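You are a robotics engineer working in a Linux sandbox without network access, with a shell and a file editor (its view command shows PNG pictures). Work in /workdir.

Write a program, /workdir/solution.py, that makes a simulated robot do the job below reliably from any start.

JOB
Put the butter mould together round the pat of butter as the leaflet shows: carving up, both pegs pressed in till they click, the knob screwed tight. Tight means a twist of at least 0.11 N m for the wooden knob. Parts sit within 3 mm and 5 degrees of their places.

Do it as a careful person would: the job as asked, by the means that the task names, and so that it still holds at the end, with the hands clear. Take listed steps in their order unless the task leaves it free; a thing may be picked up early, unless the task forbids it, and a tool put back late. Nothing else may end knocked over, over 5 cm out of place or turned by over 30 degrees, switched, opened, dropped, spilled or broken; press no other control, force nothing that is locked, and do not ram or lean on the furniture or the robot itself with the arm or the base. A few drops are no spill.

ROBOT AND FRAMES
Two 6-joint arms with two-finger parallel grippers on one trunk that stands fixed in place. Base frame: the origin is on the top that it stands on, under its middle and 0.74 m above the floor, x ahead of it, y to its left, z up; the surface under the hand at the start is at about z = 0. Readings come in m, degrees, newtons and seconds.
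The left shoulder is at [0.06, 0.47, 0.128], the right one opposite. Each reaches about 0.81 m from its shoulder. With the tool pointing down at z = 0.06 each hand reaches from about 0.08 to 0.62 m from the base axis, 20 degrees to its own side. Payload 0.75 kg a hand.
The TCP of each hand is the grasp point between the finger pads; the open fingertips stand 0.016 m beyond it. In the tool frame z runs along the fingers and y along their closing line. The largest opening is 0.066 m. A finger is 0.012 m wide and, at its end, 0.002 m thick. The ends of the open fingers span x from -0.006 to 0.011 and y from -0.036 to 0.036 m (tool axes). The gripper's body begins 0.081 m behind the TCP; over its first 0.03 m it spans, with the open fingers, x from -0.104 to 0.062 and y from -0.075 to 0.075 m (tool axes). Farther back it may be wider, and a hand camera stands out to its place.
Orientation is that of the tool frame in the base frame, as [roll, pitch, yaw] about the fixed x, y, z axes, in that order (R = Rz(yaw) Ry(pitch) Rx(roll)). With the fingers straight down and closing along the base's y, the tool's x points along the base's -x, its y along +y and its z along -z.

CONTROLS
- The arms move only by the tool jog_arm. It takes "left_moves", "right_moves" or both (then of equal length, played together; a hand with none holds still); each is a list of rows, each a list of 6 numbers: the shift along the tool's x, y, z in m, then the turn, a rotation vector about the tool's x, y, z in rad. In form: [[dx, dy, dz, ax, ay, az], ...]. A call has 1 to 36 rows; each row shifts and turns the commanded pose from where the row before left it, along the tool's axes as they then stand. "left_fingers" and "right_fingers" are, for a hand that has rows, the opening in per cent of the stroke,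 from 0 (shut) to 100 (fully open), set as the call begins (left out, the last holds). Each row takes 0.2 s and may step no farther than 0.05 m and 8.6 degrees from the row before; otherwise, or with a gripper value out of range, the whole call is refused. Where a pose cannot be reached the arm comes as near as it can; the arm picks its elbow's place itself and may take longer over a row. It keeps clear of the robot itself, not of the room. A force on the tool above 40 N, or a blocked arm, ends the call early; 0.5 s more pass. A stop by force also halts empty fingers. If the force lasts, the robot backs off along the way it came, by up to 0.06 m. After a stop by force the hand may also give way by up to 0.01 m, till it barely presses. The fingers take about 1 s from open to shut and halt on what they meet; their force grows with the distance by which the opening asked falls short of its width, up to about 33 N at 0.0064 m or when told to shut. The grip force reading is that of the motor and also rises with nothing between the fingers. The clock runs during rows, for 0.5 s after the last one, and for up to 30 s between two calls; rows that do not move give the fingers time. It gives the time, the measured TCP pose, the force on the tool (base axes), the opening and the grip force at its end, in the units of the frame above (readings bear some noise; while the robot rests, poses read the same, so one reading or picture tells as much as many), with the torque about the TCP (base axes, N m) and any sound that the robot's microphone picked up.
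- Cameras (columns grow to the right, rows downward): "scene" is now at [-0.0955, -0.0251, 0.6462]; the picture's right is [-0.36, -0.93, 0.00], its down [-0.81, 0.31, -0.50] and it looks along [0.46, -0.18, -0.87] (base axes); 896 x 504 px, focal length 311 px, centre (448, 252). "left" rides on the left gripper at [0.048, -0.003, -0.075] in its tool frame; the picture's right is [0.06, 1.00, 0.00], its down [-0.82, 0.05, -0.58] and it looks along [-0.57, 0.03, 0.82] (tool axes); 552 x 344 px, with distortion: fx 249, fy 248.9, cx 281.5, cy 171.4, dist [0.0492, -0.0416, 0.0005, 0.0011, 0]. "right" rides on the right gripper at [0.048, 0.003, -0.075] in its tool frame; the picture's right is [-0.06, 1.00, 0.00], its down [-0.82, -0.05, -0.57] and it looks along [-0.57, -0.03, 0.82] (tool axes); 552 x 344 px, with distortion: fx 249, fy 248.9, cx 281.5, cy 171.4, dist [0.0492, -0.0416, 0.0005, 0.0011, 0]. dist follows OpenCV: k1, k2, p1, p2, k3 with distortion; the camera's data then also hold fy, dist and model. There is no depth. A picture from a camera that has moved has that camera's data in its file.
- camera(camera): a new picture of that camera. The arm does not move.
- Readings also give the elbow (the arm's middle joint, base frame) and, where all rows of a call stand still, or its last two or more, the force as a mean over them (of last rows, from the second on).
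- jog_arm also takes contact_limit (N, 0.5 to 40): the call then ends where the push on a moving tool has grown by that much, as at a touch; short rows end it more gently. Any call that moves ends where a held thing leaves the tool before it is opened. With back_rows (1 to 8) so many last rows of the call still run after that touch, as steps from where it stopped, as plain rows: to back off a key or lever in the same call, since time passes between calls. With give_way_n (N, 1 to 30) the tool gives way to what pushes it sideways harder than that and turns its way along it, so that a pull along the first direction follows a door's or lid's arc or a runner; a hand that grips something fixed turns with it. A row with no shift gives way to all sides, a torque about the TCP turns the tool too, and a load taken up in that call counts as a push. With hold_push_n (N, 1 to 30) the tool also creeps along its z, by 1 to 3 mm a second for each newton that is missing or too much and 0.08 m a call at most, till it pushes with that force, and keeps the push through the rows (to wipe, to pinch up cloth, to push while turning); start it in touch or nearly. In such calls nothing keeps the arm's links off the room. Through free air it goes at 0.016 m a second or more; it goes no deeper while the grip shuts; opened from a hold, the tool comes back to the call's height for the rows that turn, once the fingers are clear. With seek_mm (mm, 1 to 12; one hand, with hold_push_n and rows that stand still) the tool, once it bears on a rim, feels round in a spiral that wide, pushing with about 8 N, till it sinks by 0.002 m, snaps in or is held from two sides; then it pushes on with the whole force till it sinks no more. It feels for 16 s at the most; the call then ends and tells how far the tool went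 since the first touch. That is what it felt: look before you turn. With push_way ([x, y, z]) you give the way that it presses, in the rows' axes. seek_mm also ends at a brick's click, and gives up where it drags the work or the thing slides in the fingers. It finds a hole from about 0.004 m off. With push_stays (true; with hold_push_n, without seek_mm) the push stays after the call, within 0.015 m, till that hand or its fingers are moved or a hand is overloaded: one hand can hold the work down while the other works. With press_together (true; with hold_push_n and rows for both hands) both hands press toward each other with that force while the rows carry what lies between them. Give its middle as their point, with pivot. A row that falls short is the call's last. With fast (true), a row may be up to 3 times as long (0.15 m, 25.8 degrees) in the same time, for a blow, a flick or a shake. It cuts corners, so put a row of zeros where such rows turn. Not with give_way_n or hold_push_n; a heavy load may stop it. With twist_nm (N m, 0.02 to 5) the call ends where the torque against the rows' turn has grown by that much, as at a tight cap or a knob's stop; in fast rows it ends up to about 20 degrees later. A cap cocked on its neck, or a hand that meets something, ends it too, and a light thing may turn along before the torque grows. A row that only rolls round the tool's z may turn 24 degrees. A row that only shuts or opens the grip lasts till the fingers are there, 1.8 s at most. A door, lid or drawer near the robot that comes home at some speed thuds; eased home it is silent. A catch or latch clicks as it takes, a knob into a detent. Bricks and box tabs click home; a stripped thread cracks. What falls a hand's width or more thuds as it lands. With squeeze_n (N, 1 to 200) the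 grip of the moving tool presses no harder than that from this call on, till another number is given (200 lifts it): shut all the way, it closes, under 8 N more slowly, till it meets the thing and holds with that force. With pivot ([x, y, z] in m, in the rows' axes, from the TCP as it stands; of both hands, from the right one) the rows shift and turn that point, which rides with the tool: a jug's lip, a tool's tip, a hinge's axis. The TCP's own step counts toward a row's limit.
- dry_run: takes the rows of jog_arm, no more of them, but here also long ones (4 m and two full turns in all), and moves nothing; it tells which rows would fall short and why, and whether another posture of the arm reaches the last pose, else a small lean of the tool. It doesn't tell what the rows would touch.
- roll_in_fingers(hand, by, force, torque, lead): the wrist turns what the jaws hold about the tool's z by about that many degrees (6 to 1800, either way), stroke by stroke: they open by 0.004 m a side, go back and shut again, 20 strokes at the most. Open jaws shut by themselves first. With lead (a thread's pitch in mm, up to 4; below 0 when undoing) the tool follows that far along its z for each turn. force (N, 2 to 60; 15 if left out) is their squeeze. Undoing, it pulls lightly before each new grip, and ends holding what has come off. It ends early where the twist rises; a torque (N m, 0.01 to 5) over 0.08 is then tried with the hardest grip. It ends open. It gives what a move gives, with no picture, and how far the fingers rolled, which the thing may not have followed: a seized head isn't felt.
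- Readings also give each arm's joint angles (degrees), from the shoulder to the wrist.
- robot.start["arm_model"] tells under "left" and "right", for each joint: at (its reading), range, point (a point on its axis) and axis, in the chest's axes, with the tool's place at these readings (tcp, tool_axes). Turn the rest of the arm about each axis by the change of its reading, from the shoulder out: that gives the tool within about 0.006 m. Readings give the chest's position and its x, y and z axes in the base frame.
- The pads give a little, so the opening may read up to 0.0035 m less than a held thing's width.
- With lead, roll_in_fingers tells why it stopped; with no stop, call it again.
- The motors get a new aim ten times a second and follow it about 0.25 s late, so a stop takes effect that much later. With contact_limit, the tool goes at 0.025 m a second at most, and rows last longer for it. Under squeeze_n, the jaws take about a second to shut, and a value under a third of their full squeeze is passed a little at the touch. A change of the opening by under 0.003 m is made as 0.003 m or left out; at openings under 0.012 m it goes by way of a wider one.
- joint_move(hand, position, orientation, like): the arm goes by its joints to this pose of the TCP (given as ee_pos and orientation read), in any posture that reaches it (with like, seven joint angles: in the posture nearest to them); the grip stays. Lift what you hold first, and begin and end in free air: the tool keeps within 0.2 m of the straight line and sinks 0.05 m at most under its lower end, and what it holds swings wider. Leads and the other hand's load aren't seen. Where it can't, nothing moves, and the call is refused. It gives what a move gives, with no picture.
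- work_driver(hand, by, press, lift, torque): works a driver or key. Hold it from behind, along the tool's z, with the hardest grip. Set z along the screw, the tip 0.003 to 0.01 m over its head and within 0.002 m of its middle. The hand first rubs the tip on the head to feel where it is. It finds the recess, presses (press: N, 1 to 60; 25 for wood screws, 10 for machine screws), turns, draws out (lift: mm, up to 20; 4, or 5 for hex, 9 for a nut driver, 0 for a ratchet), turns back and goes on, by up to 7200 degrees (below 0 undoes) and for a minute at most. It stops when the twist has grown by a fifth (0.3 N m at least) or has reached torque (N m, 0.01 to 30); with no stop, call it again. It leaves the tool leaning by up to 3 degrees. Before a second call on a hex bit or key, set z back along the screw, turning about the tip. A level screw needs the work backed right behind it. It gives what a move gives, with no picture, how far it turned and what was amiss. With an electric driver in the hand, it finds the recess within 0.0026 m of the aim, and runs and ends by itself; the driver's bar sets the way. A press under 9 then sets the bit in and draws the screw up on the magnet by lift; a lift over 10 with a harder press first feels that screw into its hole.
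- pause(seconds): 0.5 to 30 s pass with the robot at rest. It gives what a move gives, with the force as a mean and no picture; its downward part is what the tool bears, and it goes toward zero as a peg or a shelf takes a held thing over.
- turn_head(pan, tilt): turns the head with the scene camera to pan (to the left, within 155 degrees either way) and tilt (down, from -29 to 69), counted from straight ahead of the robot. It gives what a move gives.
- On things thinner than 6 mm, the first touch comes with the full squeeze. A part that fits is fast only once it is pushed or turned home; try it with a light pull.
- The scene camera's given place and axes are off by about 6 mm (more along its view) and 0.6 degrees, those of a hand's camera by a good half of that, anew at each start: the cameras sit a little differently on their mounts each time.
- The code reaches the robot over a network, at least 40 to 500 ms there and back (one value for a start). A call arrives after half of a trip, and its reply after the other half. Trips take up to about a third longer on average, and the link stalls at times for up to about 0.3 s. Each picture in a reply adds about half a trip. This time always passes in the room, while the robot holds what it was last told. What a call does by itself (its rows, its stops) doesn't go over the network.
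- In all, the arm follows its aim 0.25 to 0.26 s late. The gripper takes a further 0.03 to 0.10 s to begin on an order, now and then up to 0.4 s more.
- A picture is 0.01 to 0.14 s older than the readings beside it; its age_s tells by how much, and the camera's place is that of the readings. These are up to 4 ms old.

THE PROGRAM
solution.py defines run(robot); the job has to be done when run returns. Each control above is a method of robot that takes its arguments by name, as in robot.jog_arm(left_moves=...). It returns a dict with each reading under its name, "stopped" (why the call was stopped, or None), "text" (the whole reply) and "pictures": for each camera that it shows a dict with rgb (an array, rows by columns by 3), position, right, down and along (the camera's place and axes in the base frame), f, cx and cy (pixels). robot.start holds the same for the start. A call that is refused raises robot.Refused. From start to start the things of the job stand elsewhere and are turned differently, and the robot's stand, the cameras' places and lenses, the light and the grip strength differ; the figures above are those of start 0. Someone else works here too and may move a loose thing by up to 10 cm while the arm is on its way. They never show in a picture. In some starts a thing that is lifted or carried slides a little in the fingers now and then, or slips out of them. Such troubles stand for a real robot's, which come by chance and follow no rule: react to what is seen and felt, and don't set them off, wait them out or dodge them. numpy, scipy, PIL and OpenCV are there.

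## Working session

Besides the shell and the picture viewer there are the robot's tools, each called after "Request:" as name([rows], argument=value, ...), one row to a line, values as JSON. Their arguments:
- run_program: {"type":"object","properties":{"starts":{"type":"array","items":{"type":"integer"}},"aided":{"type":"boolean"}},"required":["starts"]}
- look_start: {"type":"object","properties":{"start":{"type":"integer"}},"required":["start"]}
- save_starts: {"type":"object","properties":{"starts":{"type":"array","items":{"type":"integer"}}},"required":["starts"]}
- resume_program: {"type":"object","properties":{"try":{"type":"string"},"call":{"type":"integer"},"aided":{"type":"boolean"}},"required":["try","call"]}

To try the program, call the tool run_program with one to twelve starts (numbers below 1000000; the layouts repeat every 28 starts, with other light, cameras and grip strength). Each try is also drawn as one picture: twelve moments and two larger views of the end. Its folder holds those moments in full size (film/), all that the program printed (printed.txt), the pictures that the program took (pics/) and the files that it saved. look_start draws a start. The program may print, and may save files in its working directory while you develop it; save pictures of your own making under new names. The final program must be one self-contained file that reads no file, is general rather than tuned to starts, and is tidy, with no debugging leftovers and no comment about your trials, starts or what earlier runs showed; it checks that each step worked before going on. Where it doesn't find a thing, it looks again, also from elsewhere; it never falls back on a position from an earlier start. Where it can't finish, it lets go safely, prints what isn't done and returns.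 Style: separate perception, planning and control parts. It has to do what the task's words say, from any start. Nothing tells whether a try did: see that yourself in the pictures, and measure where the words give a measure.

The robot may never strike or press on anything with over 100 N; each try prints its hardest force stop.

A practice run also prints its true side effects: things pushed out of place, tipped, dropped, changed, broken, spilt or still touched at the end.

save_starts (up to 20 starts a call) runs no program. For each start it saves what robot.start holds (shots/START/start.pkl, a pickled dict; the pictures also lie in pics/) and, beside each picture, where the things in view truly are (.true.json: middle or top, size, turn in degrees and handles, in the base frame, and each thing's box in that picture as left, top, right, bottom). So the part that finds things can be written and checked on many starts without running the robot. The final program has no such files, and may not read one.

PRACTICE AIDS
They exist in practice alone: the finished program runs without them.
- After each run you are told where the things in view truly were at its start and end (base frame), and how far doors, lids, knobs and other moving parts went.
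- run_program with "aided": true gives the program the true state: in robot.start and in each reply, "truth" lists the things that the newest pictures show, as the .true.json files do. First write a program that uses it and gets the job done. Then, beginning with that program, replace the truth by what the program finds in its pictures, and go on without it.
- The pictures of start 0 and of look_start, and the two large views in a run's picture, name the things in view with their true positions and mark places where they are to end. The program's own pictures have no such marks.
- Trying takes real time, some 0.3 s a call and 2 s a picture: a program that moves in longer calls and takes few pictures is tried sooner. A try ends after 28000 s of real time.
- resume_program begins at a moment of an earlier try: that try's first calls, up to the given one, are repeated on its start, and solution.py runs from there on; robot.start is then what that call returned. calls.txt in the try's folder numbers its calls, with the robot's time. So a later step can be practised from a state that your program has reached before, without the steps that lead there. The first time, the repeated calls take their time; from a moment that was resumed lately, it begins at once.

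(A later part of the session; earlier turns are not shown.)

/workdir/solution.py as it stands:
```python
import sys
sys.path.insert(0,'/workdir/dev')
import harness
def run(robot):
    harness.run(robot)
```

```bash
cd /workdir; cat src/g_arm.py src/d_world.py
```

```text
# ======================================================================
# Control
# ======================================================================

# The fingers' squeeze in newtons: on butter, on the knob, and their hardest.
BUTTER_SQUEEZE, SCREWING_SQUEEZE, FULL_SQUEEZE = 4.5, 22, 200

# The twist in newton metres at which the knob is seated, and that which it must have taken, with a margin.
SNUG, TIGHT = 0.12, 0.15


class Arm:
    """Moves one arm. Poses given to it are true ones; `read` and `command` are as the motors count."""

    # How far each joint sags and how far its friction holds it back: by itself, and for a metre of lever.
    SAG = np.array([[0, -0.33, 0.55, 0, -0.1, 0], [0, 2.67, 0, 2.5, 2, 0]]) * DEG
    DRAG = np.array([[0.18, 0, 0.35, 0.17, 0.18, 0.17], [0, 1.6, 0, 0, 0, 0]]) * DEG
    # How far each joint gives for a newton metre.
    GIVE = np.array([0.23, 0.23, 0.15, 0.95, 0.95, 0.95]) * DEG

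    def __init__(self, robot, name):
        self.robot, self.name = robot, name
        self.kinematics = Kinematics([0.06, 0.47 if name == "left" else -0.47, 0.128])
        self.calibration = Calibration(name, self.kinematics)
        self.part = self.grip = self.taken = self.picture = None
        self.heard = ""
        self.trim, self.bias = np.zeros(6), np.eye(4)
        self.note(robot.start)
        self.command = self.read

    def note(self, reply):
        rotation = Rotation.from_euler("xyz", reply[self.name + "_orientation"], degrees=True).as_matrix()
        self.read = frame(rotation, reply[self.name + "_ee_pos"]) @ self.bias
        self.opening = reply[self.name + "_opening"]
        self.angles = reply[self.name + "_joint angles"]
        self.force = np.array(reply[self.name + "_wrist_force"])
        self.twist = reply[self.name + "_moment"][2]
        self.heard += reply.get("heard") or ""
        return reply

    @property
    def tool(self):
        return self.kinematics.forward(self.calibration.true_angles(self.read))

    def holds(self):
        """Whether the fingers stand as far apart as the part that they were shut on is wide."""
        return self.part is not None and -4.5 * MM < self.opening - self.taken.width < 2.5 * MM

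    def clicked(self):
        return "snap" in self.heard or "click" in self.heard

    def grasp(self):
        return Grasp(inverse(self.grip), self.taken.width)

    def centred_grip(self):
        """The grip as the pads allow it: the part may have slid along them and swung about their closing line."""
        motion = self.grip @ self.taken.tool
        swing = turn(Y * (turn_vector(motion[:3, :3]) @ Y))
        return frame(swing, (carry(motion, PADS[None])[0]) * [1, 0, 1] - swing @ PADS) @ inverse(self.taken.tool)

    def look(self):
        picture = Picture(self.robot.camera(camera=self.name)["pictures"][self.name])
        read = picture.pose @ inverse(self.calibration.read_mount)
        gap = difference(inverse(self.read) @ read, np.eye(4))
        if np.all(np.abs(gap) < spread(2, 0.5)):
            self.bias = nudged(self.bias, 0.25 * gap)
        self.read = read
        picture.pose = self.tool @ self.calibration.mount
        picture.mask_fingers(self.tool, self.opening)
        if self.calibration.board_redness is not None:
            picture.mark_warm(self.calibration.board_redness)
        self.picture = picture if self.opening > FULL_OPENING - 2 * MM else self.picture
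        return picture

    def jog(self, poses, opening=None, **options):
        """Commands the poses, one for each row. The robot sums up the rows, each taken to four decimals."""
        if opening is not None:
            options[self.name + "_fingers"] = float(np.clip(100 * opening / FULL_OPENING, 0, 100))
        poses = [pose for a, b in zip([self.command] + poses, poses) for pose in line(a, b, 0.048, 8.4 * DEG)]
        for start in range(0, len(poses), 36):
            command, rows = self.command, []
            for pose in poses[start:start + 36]:
                step = inverse(command) @ pose
                rows.append(np.r_[step[:3, 3], turn_vector(step[:3, :3])].round(4).tolist())
                command = command @ frame(turn(rows[-1][3:]), rows[-1][:3])
            reply = self.note(self.robot.jog_arm(**{self.name + "_moves": rows}, **options))
            self.command = command
            if reply["stopped"]:
                self.anchor()
                break
        return reply

    def wait(self, seconds):
        return self.note(self.robot.pause(seconds=seconds))

    def anchor(self, command=None):
        """Commands a pose outright, by default the present one, so that the command is known again."""
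        self.command = self.led(self.kinematics.solve(self.read), 0) if command is None else command
        orientation = Rotation.from_matrix(self.command[:3, :3]).as_euler("xyz", degrees=True)
        try:
            self.note(self.robot.joint_move(hand=self.name, position=self.command[:3, 3].tolist(),
                                            orientation=orientation.tolist(), like=list(self.angles)))
        except self.robot.Refused as refusal:
            dbg("EVENT anchor refused", refusal)
            if command is not None:
                return self.anchor()
            self.command = self.read @ inverse(self.bias)

    def led(self, q, way, push=0):
        """The command that brings the joints to q against their weight, their friction and a downward push."""
        levers = self.kinematics.levers(q)
        lead = way * (self.DRAG[0] + self.DRAG[1] * np.abs(levers)) - self.SAG[0] - self.SAG[1] * levers
        lead += push * self.GIVE * levers
        return self.kinematics.forward(q + lead + self.trim) @ inverse(self.bias)

    def run(self, postures, **options):
        """Goes through the postures, given as the motors count them, one for each row."""
        postures = np.array([self.kinematics.solve(self.read), *postures])
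        ways = np.tanh(np.diff(postures, axis=0) / (0.04 * DEG))
        poses = [self.led(q, way) for q, way in zip(postures[1:], ways)]
        reply = self.jog(poses + [poses[-1], self.led(postures[-1], 0)], **options)
        if reply["stopped"]:
            raise Trouble(f"the {self.name} arm was stopped: {reply['stopped']}")

    def follow(self, postures, speed=1.0, **options):
        """Goes through the true postures, gently at both ends."""
        postures = np.array([self.calibration.read_angles(q) for q in postures])
        poses = [self.kinematics.forward(q) for q in postures]
        efforts = [max(np.divide(apart(a, b), [0.035, 6.5 * DEG])) + 1e-6 for a, b in zip(poses, poses[1:])]
        along = np.cumsum([0] + efforts) / speed
        marks = [0]
        while marks[-1] < along[-1]:
            marks.append(marks[-1] + min(1, 0.2 + 0.7 * marks[-1], 0.15 + 0.45 * (along[-1] - marks[-1])))
        marks = np.array(marks[1:]) * along[-1] / marks[-1]
        self.trim = np.zeros(6)
        self.run(np.array([np.interp(marks, along, angles) for angles in postures.T]).T, **options)
        self.anchor(self.command)
        dbg("anchored", difference(self.read, poses[-1]) / spread(1, 1))

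    def trace(self, tools, **options):
        """Takes the tool through the true poses, one for each row."""
        self.run([self.calibration.read_angles(self.kinematics.solve(tool)) for tool in tools], **options)

    def reach(self, goal, step=5 * MM, **options):
        """Goes straight to a goal close by."""
        self.trace(line(self.tool, goal, step), **options)

    def settle(self, goal, within=spread([0.8, 0.8, 1.2], 0.3), tries=4):
        """Goes to the goal, and again till the tool rests there."""
        for count in range(tries):
            self.reach(goal)
            miss = difference(goal, self.tool)
            dbg("settle", miss / spread(1, 1))
            if np.all(np.abs(miss) < within):
                return
            if np.linalg.norm(miss[:3]) > (7 if count else 12) * MM:
                raise Trouble(f"something is in the way of the {self.name} arm")
            self.trim += 0.4 * (self.kinematics.solve(goal) - self.kinematics.solve(self.tool))

    def press(self, tool, forces):
        """Pushes straight down at this pose, with one of the forces for each row."""
        q = self.calibration.read_angles(self.kinematics.solve(tool))
        return self.jog([self.led(q, 0, force) for force in forces])

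    def screw(self, tools, push=0, **options):
        """Turns the tool clockwise through the true poses while it pushes down; returns whether a twist stopped it."""
        postures = [self.calibration.read_angles(self.kinematics.solve(tool)) for tool in tools]
        stopped = self.jog([self.led(q, np.eye(6)[5], push) for q in postures], **options)["stopped"]
        if stopped and "torque" not in stopped:
            raise Trouble(f"the {self.name} arm was stopped: {stopped}")
        return bool(stopped)

    def fingers(self, opening, **options):
        return self.jog([self.command], opening, **options)


class Part:
    """What is known of a part: where it is, and whether it is in a hand, in its seat or propped up by a rack or so."""

    def __init__(self, kind, pose=None, propped=False):
        self.kind, self.shape, self.pose, self.propped = kind, SHAPES[kind], pose, propped
        self.seat = self.holder = self.backdrop = self.last = None
        self.doubts, self.failed, self.sought = 0, [], []

    def lose(self, last):
        """Notes that the part has to be sought, and where it was last."""
        self.doubts, self.last = 2, last

    def failures(self, arm, grasp):
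        """How often this arm has failed to get the part with a like grasp."""
        return sum(one is arm and apart(other.tool, grasp.tool)[1] < 25 * DEG for one, other in self.failed)


class World:
    """The things on the table as last seen."""

    LOOSE = ("base", "butter", "plate", "block", "yoke", "yoke", "knob")

    def __init__(self):
        self.forget()

    def forget(self):
        self.board = None
        self.parts = [Part(kind) for kind in self.LOOSE]
        self.parts += [Part(kind, propped=True) for kind in RACKED for _ in RACKED[kind]]
        self.base = self.parts[0]

    def of_kind(self, kind):
        return [part for part in self.parts if part.kind == kind]

    def loose(self):
        """The parts that lie about by themselves, or may do so."""
        return [part for part in self.parts
                if part.seat is None and part.holder is None and (part.doubts or not part.propped)]

    def set_board(self, pose):
        self.board = levelled(pose, BOARD_TOP)
        for kind in RACKED:
            for part, place in zip(self.of_kind(kind), RACKED[kind]):
                if part.propped:
                    part.pose = self.board @ place

    def move_base(self, pose):
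        """Takes the seated parts along."""
        self.base.pose = pose
        for part in self.parts:
            if part.seat is not None:
                part.pose = pose @ part.seat

    def move_all(self, motion):
        """Moves all but the base."""
        self.board = motion @ self.board
        for part in self.parts[1:]:
            if part.pose is not None:
                part.pose = motion @ part.pose

    def mould(self):
        """The base with the boards that are seated in it as one shape, and the parts that make it up."""
        parts = [part for part in self.parts if part.seat is not None and part.kind in ("block", "side", "end")]
        return Group([(self.base.shape, np.eye(4))] + [(part.shape, part.seat) for part in parts]), [self.base] + parts

    def open_seats(self, kind):
        return [seat for seat in SEATS[kind] if all(apart(part.seat, seat)[0] > 0.02 for part in self.of_kind(kind)
                                                    if part.seat is not None)]

    def props(self, kind):
        """The free places in racks and in the mould where a part of this kind can stand."""
        places = [self.board @ place for place in RACKED.get(kind, [])]
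        places += [self.base.pose @ seat for seat in self.open_seats(kind)]
        return [place for place in places if all(part.pose is None or apart(part.pose, place)[0] > 0.02
                                                 for part in self.of_kind(kind))]

    def things(self, *but):
        """Shapes and poses of all that stands on the table."""
        return ([(SHAPES["board"], self.board), (LEAFLET[0], self.board @ LEAFLET[1])]
                + [(part.shape, part.pose) for part in self.parts
                   if part.pose is not None and part.holder is None and part not in but])


def levelled(pose, height):
    return frame(turn(Z * np.arctan2(pose[1, 0], pose[0, 0])), [pose[0, 3], pose[1, 3], height])


class Calibration:
    """How an arm's true joint angles and its camera's true mount differ from the readings."""

    MOUNTS = {"left": frame(turn([-0.4901, -0.4604, 1.4583]), [0.0478, -0.0028, -0.0743]),
              "right": frame(turn([-0.4695, -0.4968, 1.5731]), [0.048, 0.0031, -0.0744])}
    PRIOR = np.array([2.5] * 6 + [0.7] * 3) * DEG

    def __init__(self, name, kinematics):
        self.kinematics = kinematics
        self.read_mount = self.mount = self.MOUNTS[name]
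        self.terms = np.zeros(9)
        self.views = []
        self.board_redness = None

    def error(self, q, terms=None):
        """True less read angles: an offset for each joint, and a sag for the three that carry weight."""
        terms = self.terms if terms is None else terms
        upper, fore, hand = np.sin(np.cumsum([q[1] + Kinematics.BEND, q[2] - Kinematics.BEND, q[4]]))
        sag = terms[6:] * [upper + 0.6 * fore + 0.2 * hand - 1, fore + 0.4 * hand - 1, hand]
        return terms[:6] + [0, sag[0], sag[1], 0, sag[2], 0]

    def true_angles(self, read_pose, terms=None):
        q = self.kinematics.solve(read_pose)
        return q + self.error(q, terms)

    def read_angles(self, q):
        return q - self.error(q - self.error(q))

    def fit_mount(self, data, opening):
        """Finds the camera's place on the hand from a picture of the open fingers."""
        picture = Picture(data)
        picture.pose = self.read_mount
        grid = pose_grid(np.eye(4), [span(9 * MM, MM)] * 3)
        fit = best_fit(picture, finger_shape(opening), grid, weights(spread(3, 0.25)))
        dbg("mount", fit.quality, difference(fit.pose, np.eye(4)) / spread(1, 1))
        if fit.quality > 0.5:
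            self.mount = inverse(fit.pose) @ self.read_mount


def fit_joints(calibrations, base):
    """Fits the arms' joint errors and the base's pose to all views of the base; returns that pose."""
    def base_pose(x):
        return nudged(base, np.r_[x[-3:-1], 0, 0, 0, x[-1]])

    def misses(x):
        out = [x[-3:] / [0.01, 0.01, 2 * DEG]]
        for calibration, terms in zip(calibrations, x[:-3].reshape(-1, 9)):
            out.append(terms / calibration.PRIOR)
            for read_pose, seen in calibration.views:
                tool = calibration.kinematics.forward(calibration.true_angles(read_pose, terms))
                out.append(difference(tool @ calibration.mount @ seen, base_pose(x)) / spread(0.7, 0.15))
        return np.concatenate(out)

    guess = np.r_[np.concatenate([c.terms for c in calibrations]), np.zeros(3)]
    x = least_squares(misses, guess, x_scale=0.01).x
    x = least_squares(misses, x, x_scale=0.01, loss="cauchy", f_scale=3).x
    for calibration, terms in zip(calibrations, x[:-3].reshape(-1, 9)):
        calibration.terms = terms
    return base_pose(x)
```

```bash
cd /workdir; cat src/e_observer.py src/a_geometry.py
```

```text
class Observer:
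    """Keeps the world up to date from the cameras' pictures."""

    # The least merit of a part found in a survey; the least quality of a fit that is believed, of one that shows
    # its thing to be there, and of one that does so where nothing else is expected.
    FOUND, SEEN, GLIMPSED, TRACED = 0.6, 0.55, 0.4, 0.3

    def __init__(self, world, arms):
        self.world, self.arms = world, arms

    def hands(self, looker, but=None):
        """The other hand and the held parts, as things that hide others from an arm's camera."""
        return ([hand_at(arm.tool, arm.opening) for arm in self.arms if arm is not looker]
                + [(arm.part.shape, arm.tool @ arm.grip) for arm in self.arms if arm.part not in (None, but)])

    # ---- the whole table

    def scene(self, data):
        """A survey of the scene camera's picture, with the camera's pose set right by the work board."""
        picture = Picture(data)
        survey = Survey(picture)
        seen = survey.board().pose
        if self.world.board is None:
            self.world.set_board(seen)
        picture.pose = self.world.board @ inverse(seen) @ picture.pose
        return survey

    def confirmed(self, survey, part):
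        """Whether the part is where it was, or at least hidden there."""
        others = self.world.things(part)
        if survey.picture.in_sight(carry(part.pose, part.shape.core), others).mean() < 0.5:
            return True
        fit = survey.near(part.shape, part.pose, survey.likeness(part.kind, others), others)
        dbg("confirm", part.kind, fit.quality, difference(fit.pose, part.pose) / spread(1, 1))
        return fit.quality > self.FOUND and apart(fit.pose, part.pose)[0] < 6 * MM

    def take_stock(self, survey):
        """Confirms where the loose parts lie, and looks for those that are not there."""
        world, base = self.world, self.world.base.pose
        missing = [part for part in world.loose()
                   if part.pose is None or part.doubts > 1 or not self.confirmed(survey, part)]
        for part in missing:
            if part.propped and part.doubts == 1 and part.pose is not None:
                part.lose(part.pose)
            part.pose = None
        for part in [part for part in missing if part.doubts < 2]:
            fit = survey.find(part.kind, world.board, world.things())
            dbg("find", part.kind, fit.quality, fit.pose is not None and difference(fit.pose, np.eye(4)) / spread(1, 1))
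            if fit.quality > self.FOUND:
                part.pose, part.propped = fit.pose, False
        if world.base in missing and base is not None:
            found = base if world.base.pose is None else world.base.pose
            world.move_base(min(found, found @ at(0, 0, 0, 180), key=lambda pose: apart(pose, base)[1]))

    def hint(self, survey, part):
        """The likeliest spot for a lost part, of those where it has not yet been sought, and some poses to try."""
        world = self.world
        survey.mark_new(part, world.things())
        guess, spot = survey.find(part.kind, world.board, world.things()).pose, survey.newest_spot(part)
        if part.backdrop is None and not part.sought and guess is not None:
            spot = guess[:3, 3]
        part.sought.append(spot)
        dbg("hint", part.kind, spot / MM)
        seeds = [guess, part.last, part.backdrop and part.backdrop.pose] + world.props(part.kind)
        return spot, [pose for pose in seeds if pose is not None and np.linalg.norm(pose[:2, 3] - spot[:2]) < 0.09]

    def search(self, part, spot, seeds, scene, pictures):
        """Finds a lost part in the pictures of a spot."""
        fit = Search(part.kind, spot, scene, pictures, self.world.things(), self.world.props(part.kind)).best(seeds)
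        dbg("FOUND", part.kind, fit.quality, fit.pose[:3, 3] / MM, fit.pose[2, :3])
        if fit.quality > self.GLIMPSED:
            part.pose, part.propped, part.doubts, part.sought = fit.pose, True, 0, []

    def calibration_view(self, arm, surveyed):
        """Looks at the base and learns from it how the arm's readings are off."""
        world, calibration = self.world, arm.calibration
        picture = arm.look()
        grid = pose_grid(world.base.pose, [span(0.048, 0.004)] * 2 + [span(0.012, 0.012)],
                         np.outer(span(9 * DEG, 3 * DEG), Z))
        fit = best_fit(picture, world.base.shape, grid, weights(spread(20, 5)), world.things(world.base), 3, 5)
        dbg("calibrate", arm.name, fit.quality, difference(fit.pose, world.base.pose) / spread(1, 1))
        if fit.quality > 0.7 and len(calibration.views) > 1 and apart(fit.pose, world.base.pose)[0] > 0.02:
            raise Trouble("the base is not where it was")
        if fit.quality > 0.5:
            calibration.board_redness = picture.board_redness(world.board, world.things())
            calibration.views.append((arm.read, inverse(picture.pose) @ fit.pose))
            world.base.pose = fit_joints([each.calibration for each in self.arms], surveyed)

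    # ---- one part

    def spot(self, arm, part, reach, guesses=None):
        """Measures a part that should lie within `reach` of where it was last seen."""
        picture, fits, step = arm.look(), [], max(1.5 * MM, reach / 8)
        twist = [0] if part.shape.profile is not None else span(reach / MM * 0.5 * DEG, step / MM * DEG)
        others = self.world.things(part) + self.hands(arm, part)
        for guess in guesses or [part.pose]:
            grid = pose_grid(guess, [span(reach, step)] * 2 + [span(4 * MM * bool(part.holder), 2 * MM)],
                             np.outer(twist, Z))
            fits.append(best_fit(picture, part.shape, grid, weights(spread([8, 8, 3], [1.5, 1.5, 6])), others,
                                 step / MM))
        fit = max(fits, key=lambda f: f.quality)
        dbg("spot", part.kind, fit.quality, fit.count, difference(fit.pose, part.pose) / spread(1, 1))
        if fit.quality < self.TRACED:
            part.doubts, part.last = part.doubts + 1, part.pose
            part.seat = part.seat if part.doubts < 3 else None
            raise Trouble(f"the {part.kind} is not where it was")
        part.pose = fit.pose

    def in_hand(self, arm, slack=3 * MM):
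        """Measures how the held part sits in the fingers."""
        picture = arm.look()
        fit = fit_held(picture, arm.part.shape, arm.tool, arm.centred_grip(), slack,
                       self.world.things() + self.hands(arm, arm.part))
        dbg("held", fit.quality, fit.count, difference(inverse(arm.tool) @ fit.pose, arm.grip) / spread(1, 1))
        if fit.quality > self.SEEN:
            arm.grip = inverse(arm.tool) @ fit.pose

    # ---- a part and the mould

    def fit_mould(self, picture, others):
        mould, members = self.world.mould()
        wide = 3 if self.world.base.doubts else 1
        grid = pose_grid(self.world.base.pose, [span(wide * 8 * MM, 2 * MM)] * 2 + [span(3 * MM, 3 * MM)],
                         np.outer(span(wide * 2 * DEG, DEG), Z))
        return best_fit(picture, mould, grid, weights(spread([5, 5, 3], [1, 1, 2])),
                        self.world.things(*members) + others, 2)

    def combine(self, part, pose, prior, fits):
        """Moves the base to where both hands' cameras see it, and returns the part's pose then.

        `fits` holds the mould's and the part's fit for each camera, that of the working hand first.
        """
        dbg("fits", *[f"{fit.quality:.2f}/{fit.count}" for pair in fits for fit in pair])
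        self.world.base.doubts = int(max(mould.quality for mould, _ in fits) < self.GLIMPSED)
        if self.world.base.doubts:
            raise Trouble("the mould is not to be seen where it should be")
        if max(fit.quality for _, fit in fits) < self.SEEN:
            raise Trouble(f"the {part.kind} is not to be seen where it should be")
        base, pose = fuse([levelled(self.world.base.pose, BASE_TOP), pose],
                          [weights(spread([5, 5, 2], [0.7, 0.7, 2])), prior],
                          list(zip(fits, (spread(0.01, 0.01), spread(3, 0.7)))))
        dbg("base", difference(base, self.world.base.pose) / spread(1, 1))
        self.world.move_base(base)
        return pose

    def sight(self, arm, watcher, slack=3 * MM):
        """Measures the held part against the mould."""
        part, pictures, fits = arm.part, [arm.look(), watcher.look()], []
        tool, grip = arm.tool, arm.centred_grip()
        for picture, hand in zip(pictures, ([], [hand_at(tool, arm.opening)])):
            fits.append([self.fit_mould(picture, hand + [(part.shape, tool @ grip)]),
                         fit_held(picture, part.shape, tool, grip, slack + 2 * MM * len(hand),
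                                  self.world.things() + hand)])
        if part.kind == "knob" and fits[0][1].quality > self.SEEN:
            fits[1][1] = Fit(None)
        prior = grip_prior(tool, tool @ grip, spread([4, 0.5, 4], [0.7, 6, 0.7]))
        grip = inverse(tool) @ self.combine(part, tool @ grip, prior, fits)
        dbg("grip", difference(grip, arm.grip) / spread(1, 1))
        arm.grip = grip

    def inspect(self, arm, watcher, part, place):
        """The measured pose of a part that should be at a place in the mould."""
        world, fits = self.world, []
        for looker in (arm, watcher):
            picture, hands = looker.look(), self.hands(looker)
            mould = self.fit_mould(picture, hands + [(part.shape, world.base.pose @ place)])
            base = mould.pose if mould.quality > self.SEEN else world.base.pose
            grid = pose_grid(base @ place, [span(3 * MM, 1.5 * MM)] * 2 + [span(6 * MM, 1.5 * MM) + 3 * MM])
            fits.append([mould, best_fit(picture, part.shape, grid, weights(spread([2, 2, 3], 2)),
                                         world.things(part) + hands)])
        return self.combine(part, world.base.pose @ place, weights(spread([2, 2, 4], 2)), fits)

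    def risen(self, part, height):
        """Whether a seated part shows better so far above its seat than in it."""
        gains = []
        for arm in self.arms:
            picture, hands = arm.look(), self.hands(arm)
            mould = self.fit_mould(picture, hands + [(part.shape, shifted(part.pose, Z * height))])
            seat = (mould.pose if mould.quality > self.GLIMPSED else self.world.base.pose) @ part.seat
            picture.warm = None
            low, high = (best_fit(picture, part.shape, pose_grid(pose, [span(1.5 * MM, 1.5 * MM)] * 3),
                                  weights(spread(1, 1.5)), self.world.things(part) + hands)
                         for pose in (seat, shifted(seat, Z * height)))
            gains.append(high.quality - low.quality)
        dbg("risen", *gains)
        return max(gains) > 0.1
"""Assembles the butter mould with two arms, as its leaflet shows.

The file has five parts: geometry, the models of the things, perception,
planning, and control. Poses are 4 x 4 matrices in the base frame, in metres.
"""
import contextlib
import copy
import functools
import itertools

import cv2
import numpy as np
from scipy.ndimage import gaussian_filter, map_coordinates
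from scipy.optimize import least_squares, linprog
from scipy.spatial import cKDTree
from scipy.spatial.transform import Rotation

# ======================================================================
# Geometry
# ======================================================================

MM = 1e-3
DEG = np.pi / 180
EYE = np.eye(3)
X, Y, Z = EYE


class Trouble(Exception):
    """A step that did not work out."""


def turn(vector):
    return Rotation.from_rotvec(vector).as_matrix()


def turn_vector(rotation):
    return Rotation.from_matrix(rotation).as_rotvec()


def frame(rotation=EYE, position=(0, 0, 0)):
    pose = np.eye(4)
    pose[:3, :3], pose[:3, 3] = rotation, position
    return pose


def at(x, y, z, yaw=0):
    """A level pose, from millimetres and degrees."""
    return frame(turn(Z * yaw * DEG), np.array([x, y, z]) * MM)


def inverse(pose):
    return frame(pose[:3, :3].T, -pose[:3, :3].T @ pose[:3, 3])


def carry(pose, points):
    """Points of a frame as its parent sees them; poses may come in a stack."""
    return points @ np.swapaxes(pose[..., :3, :3], -1, -2) + pose[..., None, :3, 3]


def nudged(pose, change):
    """The pose shifted and turned about its own origin, along its parent's axes."""
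    return frame(turn(change[3:]) @ pose[:3, :3], pose[:3, 3] + change[:3])


def shifted(pose, shift):
    return frame(pose[:3, :3], pose[:3, 3] + shift)


def difference(pose, other):
    """The change by which `nudged` takes `other` to `pose`."""
    return np.r_[pose[:3, 3] - other[:3, 3], turn_vector(pose[:3, :3] @ other[:3, :3].T)]


def lever(arm):
    """Turns a change of a pose into the change of a pose that is fixed to it, so far off."""
    return np.block([[EYE, np.cross(arm, EYE)], [0 * EYE, EYE]])


def apart(pose, other):
    change = difference(pose, other)
    return np.linalg.norm(change[:3]), np.linalg.norm(change[3:])


def line(start, end, step, twist=None):
    """Evenly spaced poses after `start` and up to `end`."""
    count = int(max(np.divide(apart(end, start), [step, twist or step / MM * 0.4 * DEG]))) + 1
    return [nudged(start, difference(end, start) * (k + 1) / count) for k in range(count)]


def unit(vectors):
    return vectors / (np.linalg.norm(vectors, axis=-1, keepdims=True) + 1e-12)


def span(reach, step):
    count = int(round(reach / step))
    return np.arange(-count, count + 1) * step


def spread(shift, tilt):
    """Six standard deviations from millimetres and degrees, one or three of each."""
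    return np.r_[np.broadcast_to(shift, 3) * MM, np.broadcast_to(tilt, 3) * DEG]


def box(x0, x1, y0, y1, z0, z1):
    """Lower and upper corner of a box, from millimetres."""
    return np.sort(np.array([[x0, y0, z0], [x1, y1, z1]], float), axis=0) * MM


def box_distance(points, boxes):
    """Signed distance from each point to the nearest of the boxes."""
    excess = np.abs(points[..., None, :] - boxes.mean(1)) - (boxes[:, 1] - boxes[:, 0]) / 2
    outside = np.sqrt((np.maximum(excess, 0) ** 2).sum(-1))
    return (outside + np.minimum(excess.max(-1), 0)).min(-1)


def box_points(bounds, step):
    """Points that cover the faces of a box."""
    axes = [np.linspace(low, high, 1 + int(np.ceil((high - low) / step))) for low, high in bounds.T]
    points = np.array(list(itertools.product(*axes)))
    return points[(np.isclose(points, bounds[0]) | np.isclose(points, bounds[1])).any(1)]


def behind(points, eye, boxes):
    """Which points the boxes hide from the eye."""
    ray = eye - points
    ray[np.abs(ray) < 1e-12] = 1e-12
    first = (boxes[:, 0] + 0.05 * MM - points[:, None]) / ray[:, None]
    second = (boxes[:, 1] - 0.05 * MM - points[:, None]) / ray[:, None]
    enter, leave = np.minimum(first, second).max(2), np.maximum(first, second).min(2)
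    return ((leave > np.maximum(enter, 0)) & (enter < 1)).any(1)


class Kinematics:
    """One arm's chain of six joints; the angles carry the right arm's signs."""

    UPPER_ARM = np.array([0.05955, 0, 0.3])
    FOREARM, HAND = 0.3, 0.1998
    BEND = np.arctan2(UPPER_ARM[0], UPPER_ARM[2])
    LOW = np.array([-100, -100, 22, -150, 8, -170]) * DEG
    HIGH = np.array([100, 68, 170, 150, 123, 170]) * DEG

    def __init__(self, shoulder):
        self.shoulder = np.array(shoulder, float)

    @staticmethod
    def about_z(angle):
        c, s = np.cos(angle), np.sin(angle)
        return np.array([[c, -s, 0], [s, c, 0], [0, 0, 1]])

    @staticmethod
    def about_y(angle):
        c, s = np.cos(angle), np.sin(angle)
        return np.array([[c, 0, s], [0, 1, 0], [-s, 0, c]])

    def chain(self, q):
        """The elbow's place, the wrist's place and the tool's pose."""
        upper = self.about_z(q[0]) @ self.about_y(q[1])
        fore = upper @ self.about_y(q[2])
        tool = fore @ self.about_z(q[3]) @ self.about_y(q[4]) @ self.about_z(q[5])
        elbow = self.shoulder + upper @ self.UPPER_ARM
        wrist = elbow + fore[:, 2] * self.FOREARM
        return elbow, wrist, frame(tool, wrist + tool[:, 2] * self.HAND)

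    def forward(self, q):
        return self.chain(q)[2]

    def solve(self, pose):
        """Joint angles for the pose, elbow up; the arm is straight where it is out of reach."""
        wrist = pose[:3, 3] - pose[:3, 2] * self.HAND - self.shoulder
        upper, fore = np.linalg.norm(self.UPPER_ARM), self.FOREARM
        bend = np.arccos(np.clip((wrist @ wrist - upper ** 2 - fore ** 2) / (2 * upper * fore), -1, 1))
        waist = np.arctan2(wrist[1], wrist[0])
        shoulder = (np.arctan2(np.hypot(wrist[0], wrist[1]), wrist[2]) - self.BEND
                    - np.arctan2(fore * np.sin(bend), upper + fore * np.cos(bend)))
        elbow = bend + self.BEND
        rest = (self.about_z(waist) @ self.about_y(shoulder + elbow)).T @ pose[:3, :3]
        return np.array([waist, shoulder, elbow, np.arctan2(rest[1, 2], rest[0, 2]),
                         np.arccos(np.clip(rest[2, 2], -1, 1)), np.arctan2(rest[2, 1], -rest[2, 0])])

    def levers(self, q):
        """How far the tool sinks for each radian that a joint turns."""
        height = self.forward(q)[2, 3]
        return np.array([height - self.forward(q + 1e-4 * step)[2, 3] for step in np.eye(6)]) / 1e-4

    def within_limits(self, q):
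        return bool(np.all(q > self.LOW) and np.all(q < self.HIGH))
```

```bash
cd /workdir; sed -n 305,335p src/f_planning.py; cat src/b_models.py
```

```text
            if step[2] < min(path[-1][2], 45 * DEG) or step[4] > 115 * DEG:
                step = path[-1] - np.eye(6)[1] * 0.015 / np.linalg.norm(tool[:3, 3] - arm.kinematics.shoulder)
            path.append(step)
        return path

    def path(self, arm, goal):
        """Postures that take the arm and what it holds through free air to the goal."""
        points, room = self.load(arm)
        things = self.obstacles() + self.beside(arm)
        start, end = arm.kinematics.solve(arm.tool), arm.kinematics.solve(goal)
        ends = [(pose, clearance(carry(pose, points), room, things)) for pose in (arm.tool, goal)]

        def free(q):
            tool = arm.kinematics.forward(q)
            needed = min([margin] + [there - MM + 0.25 * apart(tool, pose)[0] for pose, there in ends])
            return clearance(carry(tool, points), room, things) > needed - (0.02 - margin) / 3

        for margin in (0.02, 0.008):
            for height in (0, 0.09, 0.12, 0.15, 0.19, 0.24, 0.3):
                up, down = self.raised(arm, start, height, points), self.raised(arm, end, height, points)
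                path = up + postures_between(up[-1], down[-1]) + down[::-1]
                if all(map(free, path)):
                    return path
            path = detour(start, end, lambda q: arm.kinematics.within_limits(q) and free(q))
            if path:
                return path
        raise Trouble(f"the {arm.name} arm has no free path")

    def view(self, arm, target, like=None, distance=0.2):
        """A pose from which the arm's camera sees the target, turned as `like` if that can be."""
        poses = [aimed(arm, target, tilt, 0, spin, distance) for tilt in (0, 15, 30, 45)

# ======================================================================
# Models of the things (millimetres; a part's origin is the middle of its top)
# ======================================================================


class Solid:
    """Boxes that hide what lies behind them and are in the way."""

    def __init__(self, boxes):
        self.boxes = np.array(boxes)
        self.bounds = np.array([self.boxes[:, 0].min(0), self.boxes[:, 1].max(0)])


class Shape(Solid):
    """A solid of boxes less boxes, or a turned profile, with the edges that pictures show.

    Marks are thin lines that help to find the shape but not to measure it; their edge numbers are negative.
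    """

    def __init__(self, add=(), cut=(), circles=(), lines=(), marks=(), profile=None, rounding=0):
        self.rounding = rounding * MM
        self.profile = None if profile is None else np.array(profile, float) * MM
        segments = [np.array(line, float) * MM for line in lines]
        circles = [np.array(circle, float) * MM for circle in circles]
        if profile is None:
            boxes, edges = self.carve(add, cut)
            segments += [edge - np.sign(edge - boxes[0].mean(0)) * self.rounding for edge in edges]
        else:
            pairs = zip(profile, profile[1:])
            boxes = [box(-r, r, -r, r, z0, z1) for (r0, z0), (r1, z1) in pairs for r in [0.42 * (r0 + r1)]
                     if z0 > z1]
            circles += [np.array([0, 0, z, r]) for r, z in self.profile]
        pieces = [self.along_line(*segment) for segment in segments]
        pieces += [self.along_circle(*circle) for circle in circles]
        marks = [self.along_line(*np.array(mark, float) * MM) for mark in marks]
        self.points, self.tangents, edge = self.joined(marks + pieces)
        self.edge = edge - len(marks)
        super().__init__(boxes)
        self.skin = np.concatenate([box_points(b, 8 * MM) for b in self.boxes])
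        self.core = np.concatenate([0.6 * box_points(b, 12 * MM) + 0.4 * b.mean(0) for b in self.boxes])

    @staticmethod
    def carve(add, cut):
        """Boxes that fill the solid, and its edges."""
        corners = np.array(list(add) + list(cut))
        grid = [np.unique(corners[:, :, axis].round(7)) for axis in range(3)]
        middles = np.stack(np.meshgrid(*[(g[1:] + g[:-1]) / 2 for g in grid], indexing="ij"), -1)
        full = np.zeros(middles.shape[:3], bool)
        for boxes, value in ((add, True), (cut, False)):
            for low, high in boxes:
                full[np.all((middles > low) & (middles < high), -1)] = value
        edges = []
        for axis in range(3):
            i, j = [other for other in range(3) if other != axis]
            cells = np.pad(full, 1).astype(int).transpose(i, j, axis)
            sharp = (cells[1:, 1:] + cells[:-1, 1:] + cells[1:, :-1] + cells[:-1, :-1]) % 2
            for a, b in zip(*np.nonzero(sharp.any(2))):
                for ends in np.nonzero(np.diff(sharp[a, b]))[0].reshape(-1, 2):
                    edge = np.zeros((2, 3))
                    edge[:, i], edge[:, j], edge[:, axis] = grid[i][a], grid[j][b], grid[axis][ends]
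                    edges.append(edge)
        boxes, left = [], full.copy()
        while left.any():
            low = np.array(np.unravel_index(np.argmax(left), left.shape))
            high = low + 1
            for axis, step in enumerate(np.eye(3, dtype=int)):
                while high[axis] < full.shape[axis] and full[tuple(map(slice, low, high + step))].all():
                    high = high + step
                while low[axis] > 0 and full[tuple(map(slice, low - step, high))].all():
                    low = low - step
            left[tuple(map(slice, low, high))] = False
            boxes.append([[grid[axis][corner[axis]] for axis in range(3)] for corner in (low, high)])
        return np.array(boxes), edges

    @staticmethod
    def along_line(start, end):
        length = np.linalg.norm(end - start)
        count = int(np.clip(length / (1.5 * MM), 1, 45))
        margin = min(0.5, 0.7 * MM / length)
        share = margin + (1 - 2 * margin) * (np.arange(count) + 0.5) / count
        return start + (end - start) * share[:, None], np.tile(unit(end - start), (count, 1))

    @staticmethod
    def along_circle(x, y, z, radius):
        angle = np.linspace(0, 2 * np.pi, int(np.clip(radius * 4 / MM, 12, 40)), endpoint=False)
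        cos, sin, zero = np.cos(angle), np.sin(angle), 0 * angle
        return [x, y, z] + radius * np.c_[cos, sin, zero], np.c_[-sin, cos, zero]

    @staticmethod
    def joined(pieces):
        edge = np.concatenate([[k] * len(points) for k, (points, _) in enumerate(pieces)])
        return np.concatenate([p for p, _ in pieces]), np.concatenate([t for _, t in pieces]), edge

    def outline(self, eye):
        """The edge points that the shape itself leaves in sight, their tangents and edge numbers."""
        points, tangents, edge = self.points, self.tangents, self.edge
        if self.profile is not None:
            points, tangents, edge, seen = self.turned_outline(eye)
        elif self.rounding:
            outward = np.sign(points - self.bounds.mean(0)) * (1 - np.abs(tangents))
            normal = unit(np.cross(tangents, eye - points))
            normal *= np.sign((normal * outward).sum(1))[:, None]
            points, seen = points + normal * self.rounding, (normal * outward > -1e-6).all(1)
        else:
            seen = ~behind(points, eye, self.boxes)
        return points[seen], tangents[seen], edge[seen]

    def turned_outline(self, eye):
        """The top's rim, and the line along which the smooth surface turns away from the eye."""
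        (radii, heights), points = self.profile.T, self.points
        slopes = np.diff(np.r_[[[0, 0]], self.profile, [[0, heights[-1]]]], axis=0)
        outward = (unit(points[:, :2]) * (eye - points)[:, :2]).sum(1)
        facing = [slopes[k, 0] * (eye - points)[:, 2] > slopes[k, 1] * outward for k in (self.edge, self.edge + 1)]
        keep = (facing[0] != facing[1]) | (self.edge == 0)
        points, tangents, edge = points[keep], self.tangents[keep], np.minimum(self.edge[keep], 1)
        bearing, distance = np.arctan2(eye[1], eye[0]), np.hypot(eye[0], eye[1]) + 1e-9
        for (r0, z0), (r1, z1) in zip(self.profile, self.profile[1:]):
            cos = (r0 + (r1 - r0) / (z1 - z0 - 1e-9) * (eye[2] - z0)) / distance
            for side in (1, -1) if abs(cos) < 1 else ():
                out = turn(Z * (bearing + side * np.arccos(cos))) @ X
                more, along = self.along_line(out * r0 + Z * z0, out * r1 + Z * z1)
                points, tangents = np.r_[points, more], np.r_[tangents, side * along]
                edge = np.r_[edge, [1] * len(more)]
        probe = points + unit(eye - points) * np.geomspace(0.5 * MM, 0.11, 40)[:, None, None]
        radius = np.interp(-probe[..., 2], -heights, radii, left=0, right=0)
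        return points, tangents, edge, ~(np.hypot(probe[..., 0], probe[..., 1]) < radius - 0.03 * MM).any(0)


class Group(Solid):
    """Shapes that stand square to one another, as one shape."""

    def __init__(self, members):
        self.members = members
        super().__init__([np.sort(carry(pose, b), axis=0) for shape, pose in members for b in shape.boxes])
        self.core = np.concatenate([carry(pose, shape.core) for shape, pose in members])

    def outline(self, eye):
        pieces = []
        for k, (shape, pose) in enumerate(self.members):
            points, tangents, edge = shape.outline(carry(inverse(pose), eye[None])[0])
            pieces.append((carry(pose, points), tangents @ pose[:3, :3].T, np.where(edge < 0, edge, edge + 1000 * k)))
        points, tangents, edge = map(np.concatenate, zip(*pieces))
        seen = ~behind(points, eye, self.boxes)
        return points[seen], tangents[seen], edge[seen]


def both_ends(*boxes):
    return [b for one in boxes for b in (one, np.sort(one * [-1, 1, 1], axis=0))]


def both_sides(*boxes):
    return [b for one in boxes for b in (one, np.sort(one * [1, -1, 1], axis=0))]


BOARD_TOP, BASE_TOP = 12 * MM, 32 * MM
SHAPES = {
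    "base": Shape([box(-105, 105, -60, 60, -20, 0)],
                  [box(-49.9, 49.9, -29.9, 29.9, -4, 1)] + both_sides(box(-30.4, 30.4, 31.6, 40.4, -12, 1)),
                  circles=[(73, 0, 0, 4.3), (-73, 0, 0, 4.3)]),
    "block": Shape([box(-49.5, 49.5, -29.5, 29.5, -12, 0)], circles=[(0, 0, 0, 5.2)],
                   marks=[[(-41, y, 0), (41, y, 0)] for y in (-23.9, 23.9)]
                   + [[(x, -20, 0), (x, 20, 0)] for x in (-44.4, 44.4)]),
    "butter": Shape([box(-47, 47, -27, 27, -40, 0)], rounding=4.2),
    "side": Shape([box(-90, 90, -6, 6, -62, 0), box(-30, 30, -4, 4, -72, -62)],
                  both_ends(box(49.6, 58.6, 1, 7, -63, 1), box(64.6, 81.5, -7, 7, -8, 1))),
    "end": Shape([box(-4, 4, -34.5, 34.5, -62, 0)]),
    "yoke": Shape([box(-8, 8, -53, 53, -34, 0)], [box(-9, 9, -43, 43, -35, -14)], circles=[(0, 0, 0, 4.6)]),
    "peg": Shape(profile=[(5, 0), (9, -4), (9, -15), (4, -15), (4, -92.5), (3.4, -94.6), (2, -96), (0.1, -96.5)]),
    "plate": Shape([box(-49, 49, -29, 29, -12, 0)]),
    "knob": Shape(profile=[(12, 0), (16, -5), (15.1, -17.7), (10.2, -23), (9.8, -32)]),
    "board": Shape([box(-155, 155, -420, 420, -12, 0), box(23, 127, -280, -190, 0, 14),
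                    box(-127, -43, -223, -147, 0, 16), box(69, 101, -50, 50, 0, 34.5)]),
}

# What else is in the way: the leaflet (in the work board's frame), the table, the camera's pole and the arms' feet.
LEAFLET = Solid([box(0, 20, -235, 235, 0, 300)]), at(165, 272, -12) @ frame(turn(Y * 28 * DEG))
TABLE = Solid([box(-500, 1200, -1200, 1200, -500, 0)]), np.eye(4)
STANDS = Solid([box(-52, 52, -25, 25, 0, 50), box(-46, 46, -42, 42, 0, 50), box(-29, 29, -51, 51, 0, 50),
                box(-60, 39, -36, 36, 0, 150), box(-90, 22, -25, 25, 0, 400)]
               + both_sides(box(-150, 110, 365, 575, 0, 22), box(0, 170, 420, 530, 0, 22),
                            box(-20, 140, 392, 548, 0, 170))), np.eye(4)

FOREARM = Solid([box(-30, 330, -35, 35, -35, 35)])

# Log red over green, log blue over green and log green, each against the work board's.
RED_WOOD, PALE_WOOD, DARK_WOOD = (1.35, -1.16, -0.3), (0.69, -0.69, 1.1), (1.1, -0.7, -1.4)
COLOURS = {"base": RED_WOOD, "plate": RED_WOOD, "butter": (0.52, -1.44, 1.5), "yoke": DARK_WOOD,
           "knob": DARK_WOOD, "block": PALE_WOOD, "side": PALE_WOOD, "end": PALE_WOOD, "peg": PALE_WOOD}

# Where the racks hold their parts, in the work board's frame.
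RACKED = {"side": [at(43, -235, 76, -90), at(107, -235, 76, -90)],
          "end": [at(-85, -161, 62, -90), at(-85, -209, 62, -90)],
          "peg": [at(85, 28, 96.5), at(85, -28, 96.5)]}

# Where the parts belong, in the base's frame, and the turns that leave each part as it is.
SEATS = {"block": [at(0, 0, 8)], "butter": [at(0, 0, 48)], "side": [at(0, -36, 62), at(0, 36, 62, 180)],
         "end": [at(54.1, 0, 62), at(-54.1, 0, 62)], "yoke": [at(73, 0, 68), at(-73, 0, 68)],
         "peg": [at(73, 0, 83.5), at(-73, 0, 83.5)], "plate": [at(0, 0, 60)], "knob": [at(0, 0, 94)]}
ROUND = [at(0, 0, 0, yaw) for yaw in range(0, 360, 20)]
ALIKE = {kind: {"side": ROUND[:1], "peg": ROUND, "knob": ROUND}.get(kind, ROUND[::9]) for kind in SEATS}

# The ways in which a loose part may lie.
ON_X_FACE, ON_Y_FACE = turn(Y * 90 * DEG), turn(X * 90 * DEG)
LYING = {"yoke": [EYE, ON_X_FACE], "side": [ON_Y_FACE, ON_Y_FACE.T], "end": [ON_X_FACE], "peg": [ON_X_FACE]}

# The room that a lost part may take up round the spot where it is sought, and the work board in tiles.
SOMEWHERE = Solid([box(-110, 110, -110, 110, -40, 75)])
TILES = Solid([box(x - 15, x + 15, y - 16, y + 16, -1, 0) for x in span(135, 27) for y in span(400, 25)])

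FULL_OPENING = 0.066

# The edges of a finger that its camera sees, from the finger's inner face.
FINGER_TIP, FINGER_HEEL = np.array([9.13, 0.23, 17.19]) * MM, np.array([-0.82, -0.25, 15.99]) * MM
FINGER_INNER, FINGER_OUTER = np.array([-21.35, 5.53, -40]) * MM, np.array([15.18, 15.58, -15]) * MM
FINGER_END, PADS = np.array([4, 0, 16.5]) * MM, np.array([4, 0, 11.5]) * MM


def on_finger(points, side, opening):
    return points * [1, side, 1] + Y * side * opening / 2


def finger_shape(opening):
    lines = [(FINGER_TIP, FINGER_HEEL), (FINGER_HEEL, FINGER_INNER), (FINGER_TIP, FINGER_OUTER)]
    return Shape([box(-1, 1, -1, 1, -301, -300)],
                 lines=[on_finger(np.array(line), side, opening) / MM for line in lines for side in (1, -1)])


@functools.lru_cache(None)
def hand_model(opening):
    """The hand as a shape, and points on it with the room that each of them needs."""
    levels = np.array([17, 14, 10, 5, 0, -8, -18, -30, -42, -56, -74.0])
    back = np.interp(-levels, [-17, 42, 56, 74], [-1, -33, -33, -22])
    front = np.interp(-levels, [-17, 42, 56, 74], [9.5, 26, 26, 22])
    inner = opening / MM / 2 + np.interp(-levels, [-10, 42], [0, 4])
    outer = opening / MM / 2 + np.interp(-levels, [-17, 42], [2, 29])
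    finger = np.array([(x, side * y, z) for z, x0, x1, y0, y1 in zip(levels, back, front, inner, outer)
                       for x in np.linspace(x0, x1, 5) for y in (y0, y1) for side in (1, -1)]) * MM
    body = [box(-28, 28, -76, 76, -106, -74), box(35, 63, -13, 13, -88, -62),
            box(-110, -28, -23, 23, -137, -82), box(-35, 35, -38, 38, -225, -106)]
    points = np.concatenate([finger] + [box_points(b, 14 * MM) for b in body])
    slabs = both_sides(*[box(back[k + 1], front[k + 1], inner[k], outer[k + 1], levels[k + 1], levels[k])
                         for k in range(len(levels) - 1)])
    return Solid(np.array(slabs + body)), points, np.interp(-points[:, 2], [-0.005, 0.07], [0, 0.007])


def hand_at(tool, opening):
    return hand_model(round(opening, 3))[0], tool
```

```bash
cd /workdir; cat dev/exp_plain.py; echo -----; cat dev/harness.py; echo ----; cat dev/build.py; grep -n -E "MISHAP|EVENT|SEATED|ROUTE|watch" runs/054_start116/dbg.txt | head -60
```

```text
from built import *
import built,harness,time,pickle
from harness import save
S=spread(1,1)
RESUME=None
def main(job):
    if not hasattr(job,'done'):
        job.persist(job.calibrate); job.done=0; save(job,'cal')
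    while job.done<12:
        job.persist(job.seat,job.STEPS[job.done]); job.done+=1; save(job,f's{job.done}')
    job.clear_hands(); print('ALL DONE')
-----
import pickle,time,os,traceback,importlib,io,sys,cv2,numpy as np
np.set_printoptions(precision=2,suppress=True,linewidth=200)
import built
def packed(r):
    r=dict(r); r.pop('truth',None)
    if r.get('pictures'): r['pictures']={k:{**d,'rgb':cv2.imencode('.png',np.asarray(d['rgb']))[1]} for k,d in r['pictures'].items()}
    return r
def unpacked(r):
    for d in (r.get('pictures') or {}).values(): d['rgb']=cv2.imdecode(d['rgb'],-1)
    return r
def read_log(run):
    f=open(run+'/log.pkl','rb'); st=unpacked(pickle.load(f)); L=[]
    try:
        while True: L.append(pickle.load(f))
    except (EOFError,pickle.UnpicklingError): return st,L
class Proxy:
    """Counts and logs the calls."""
    def __init__(s,robot,n=0):
        s.r=robot; s.n=n; s.start=robot.start; s.Refused=robot.Refused; s.clock=robot.start.get('clock',0); s.job=None; s.real=0
        s.log=open('log.pkl','wb'); pickle.dump(packed(robot.start),s.log)
    def __getattr__(s,name):
        if name.startswith('__'): raise AttributeError(name)
        def f(**k):
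            t=time.time(); r=getattr(s.r,name)(**k); s.n+=1; built.CALL[0]=s.n; s.clock=r.get('clock',s.clock); s.real+=time.time()-t
            s.last=r; s.dt=time.time()-t
            if r.get('stopped') or r.get('heard'): built.dbg('EVENT',name,r.get('stopped'),r.get('heard'))
            pickle.dump((s.n,name,k,packed(r),snapshot(s.job) if name=='camera' else None),s.log); s.log.flush(); return r
        return f
def bare(d):
    p=built.Picture.__new__(built.Picture); p.__dict__.update(d); p.clear=cv2.imdecode(d['clear'],-1); return p
def nothing(): return None
def bare_backdrop(png,bits,pose):
    b=built.Backdrop.__new__(built.Backdrop); b.light=(cv2.imdecode(png,-1).astype(np.float32)/250)**2; b.pose=pose; b.covered=np.unpackbits(bits).reshape(b.light.shape[:2]); return b
class P(pickle.Pickler):
    full=False
    def persistent_id(s,o):
        if isinstance(o,Proxy): return 'robot'
        if isinstance(o,built.Shape):
            for k,v in built.SHAPES.items():
                if v is o: return k
    def reducer_override(s,o):
        if isinstance(o,built.Picture): return bare,({**{k:getattr(o,k) for k in('focal','centre','distortion','pose')},'clear':cv2.imencode('.png',o.clear)[1]},)
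        if isinstance(o,built.Backdrop): return (bare_backdrop,(cv2.imencode('.png',(o.light**.5*250).round().astype(np.uint8))[1],np.packbits(o.covered),o.pose)) if s.full else (nothing,())
        return NotImplemented
class U(pickle.Unpickler):
    robot=None
    def persistent_load(s,k): return s.robot if k=='robot' else built.SHAPES[k]
def snapshot(job,full=False):
    b=io.BytesIO(); p=P(b); p.full=full; p.dump(job); return b.getvalue()
def restore(data,robot=None):
    u=U(io.BytesIO(data)); u.robot=robot; return u.load()
def save(job,name):
    pickle.dump((job.robot.n,snapshot(job,True)),open(f'ck_{name}.pkl','wb')); built.dbg(f'[ck {name} call {job.robot.n} t={job.robot.clock:.0f} real {time.time()-T0:.0f} robot {job.robot.real:.0f} cpu {time.process_time():.0f}]')
def run(robot):
    global T0; T0=time.time()
    import exp
    p=Proxy(robot); built.OUT[0]=open('dbg.txt','w',buffering=1)
    if exp.RESUME:
        p.n,data=pickle.load(open(f'/workdir/runs/{exp.RESUME[0]}/ck_{exp.RESUME[1]}.pkl','rb')); job=restore(data,p)
    else: job=built.Job(p)
    p.job=job
    try: exp.main(job)
    except BaseException as e:
        traceback.print_exc(file=built.OUT[0]); print('EXC',repr(e),[f'{f.name}:{f.lineno}' for f in traceback.extract_tb(e.__traceback__)[2:]])
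    finally:
        save(job,'last'); print(f'[last call {p.n} real {time.time()-T0:.0f}]')
----
import glob,sys,re
src=''.join(open(f).read() for f in sorted(glob.glob('/workdir/src/[a-z]_*.py')))
DBG='''
QUIET=[False]; OUT=[None]; CALL=[0]
def dbg(*a):
    if not QUIET[0]: print(CALL[0],*[round(float(x),2) if isinstance(x,(float,np.floating)) else x for x in a],file=OUT[0])
'''
open('/workdir/dev/built.py','w').write(src+DBG)
final=re.sub(r'(?m)^ *dbg\(.*\n','',src)
compile(src,'built','exec'); compile(final,'final','exec'); open('/workdir/dev/final.py','w').write(final)
if len(sys.argv)>1 and sys.argv[1]=='final': open('/workdir/solution.py','w').write(final)
else: open('/workdir/solution.py','w').write("import sys\nsys.path.insert(0,'/workdir/dev')\nimport harness\ndef run(robot):\n    harness.run(robot)\n")
51:49 ROUTE block 2.0 left -0.98 False
65:66 watch 34 1.54
108:96 SEATED block [ 0.03  0.29 -0.02  0.08 -0.   -0.11] [0.08 0.38 0.06]
118:102 ROUTE butter 1.02 left -0.94 False
123:108 MISHAP the butter is not where it was
132:115 ROUTE butter 1.28 right -0.94 False
145:131 watch 37 1.36
163:147 SEATED butter [2.51 0.15 0.05 0.34 0.02 0.23] [2.62 0.34 0.23]
168:151 SEATED butter [2.52 0.32 0.12 0.05 0.03 0.15] [2.59 0.44 0.17]
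169:151 MISHAP the butter does not sit in its place
177:160 ROUTE butter 0.29 right -1.00 False
189:175 watch 26 1.39
190:175 MISHAP the left arm has no free path
191:178 ROUTE butter 0.07 right -1.00 False
193:180 watch 26 1.39
212:198 SEATED butter [-0.98  0.91  0.34  0.07 -0.25 -0.03] [0.99 0.93 0.58]
214:198 MISHAP the left arm has no free path
215:202 MISHAP the left arm has no free path
216:206 MISHAP the left arm has no free path
217:209 MISHAP the left arm has no free path
218:212 MISHAP the left arm has no free path
219:215 MISHAP the left arm has no free path
220:218 MISHAP the left arm has no free path
221:221 MISHAP the left arm has no free path
```

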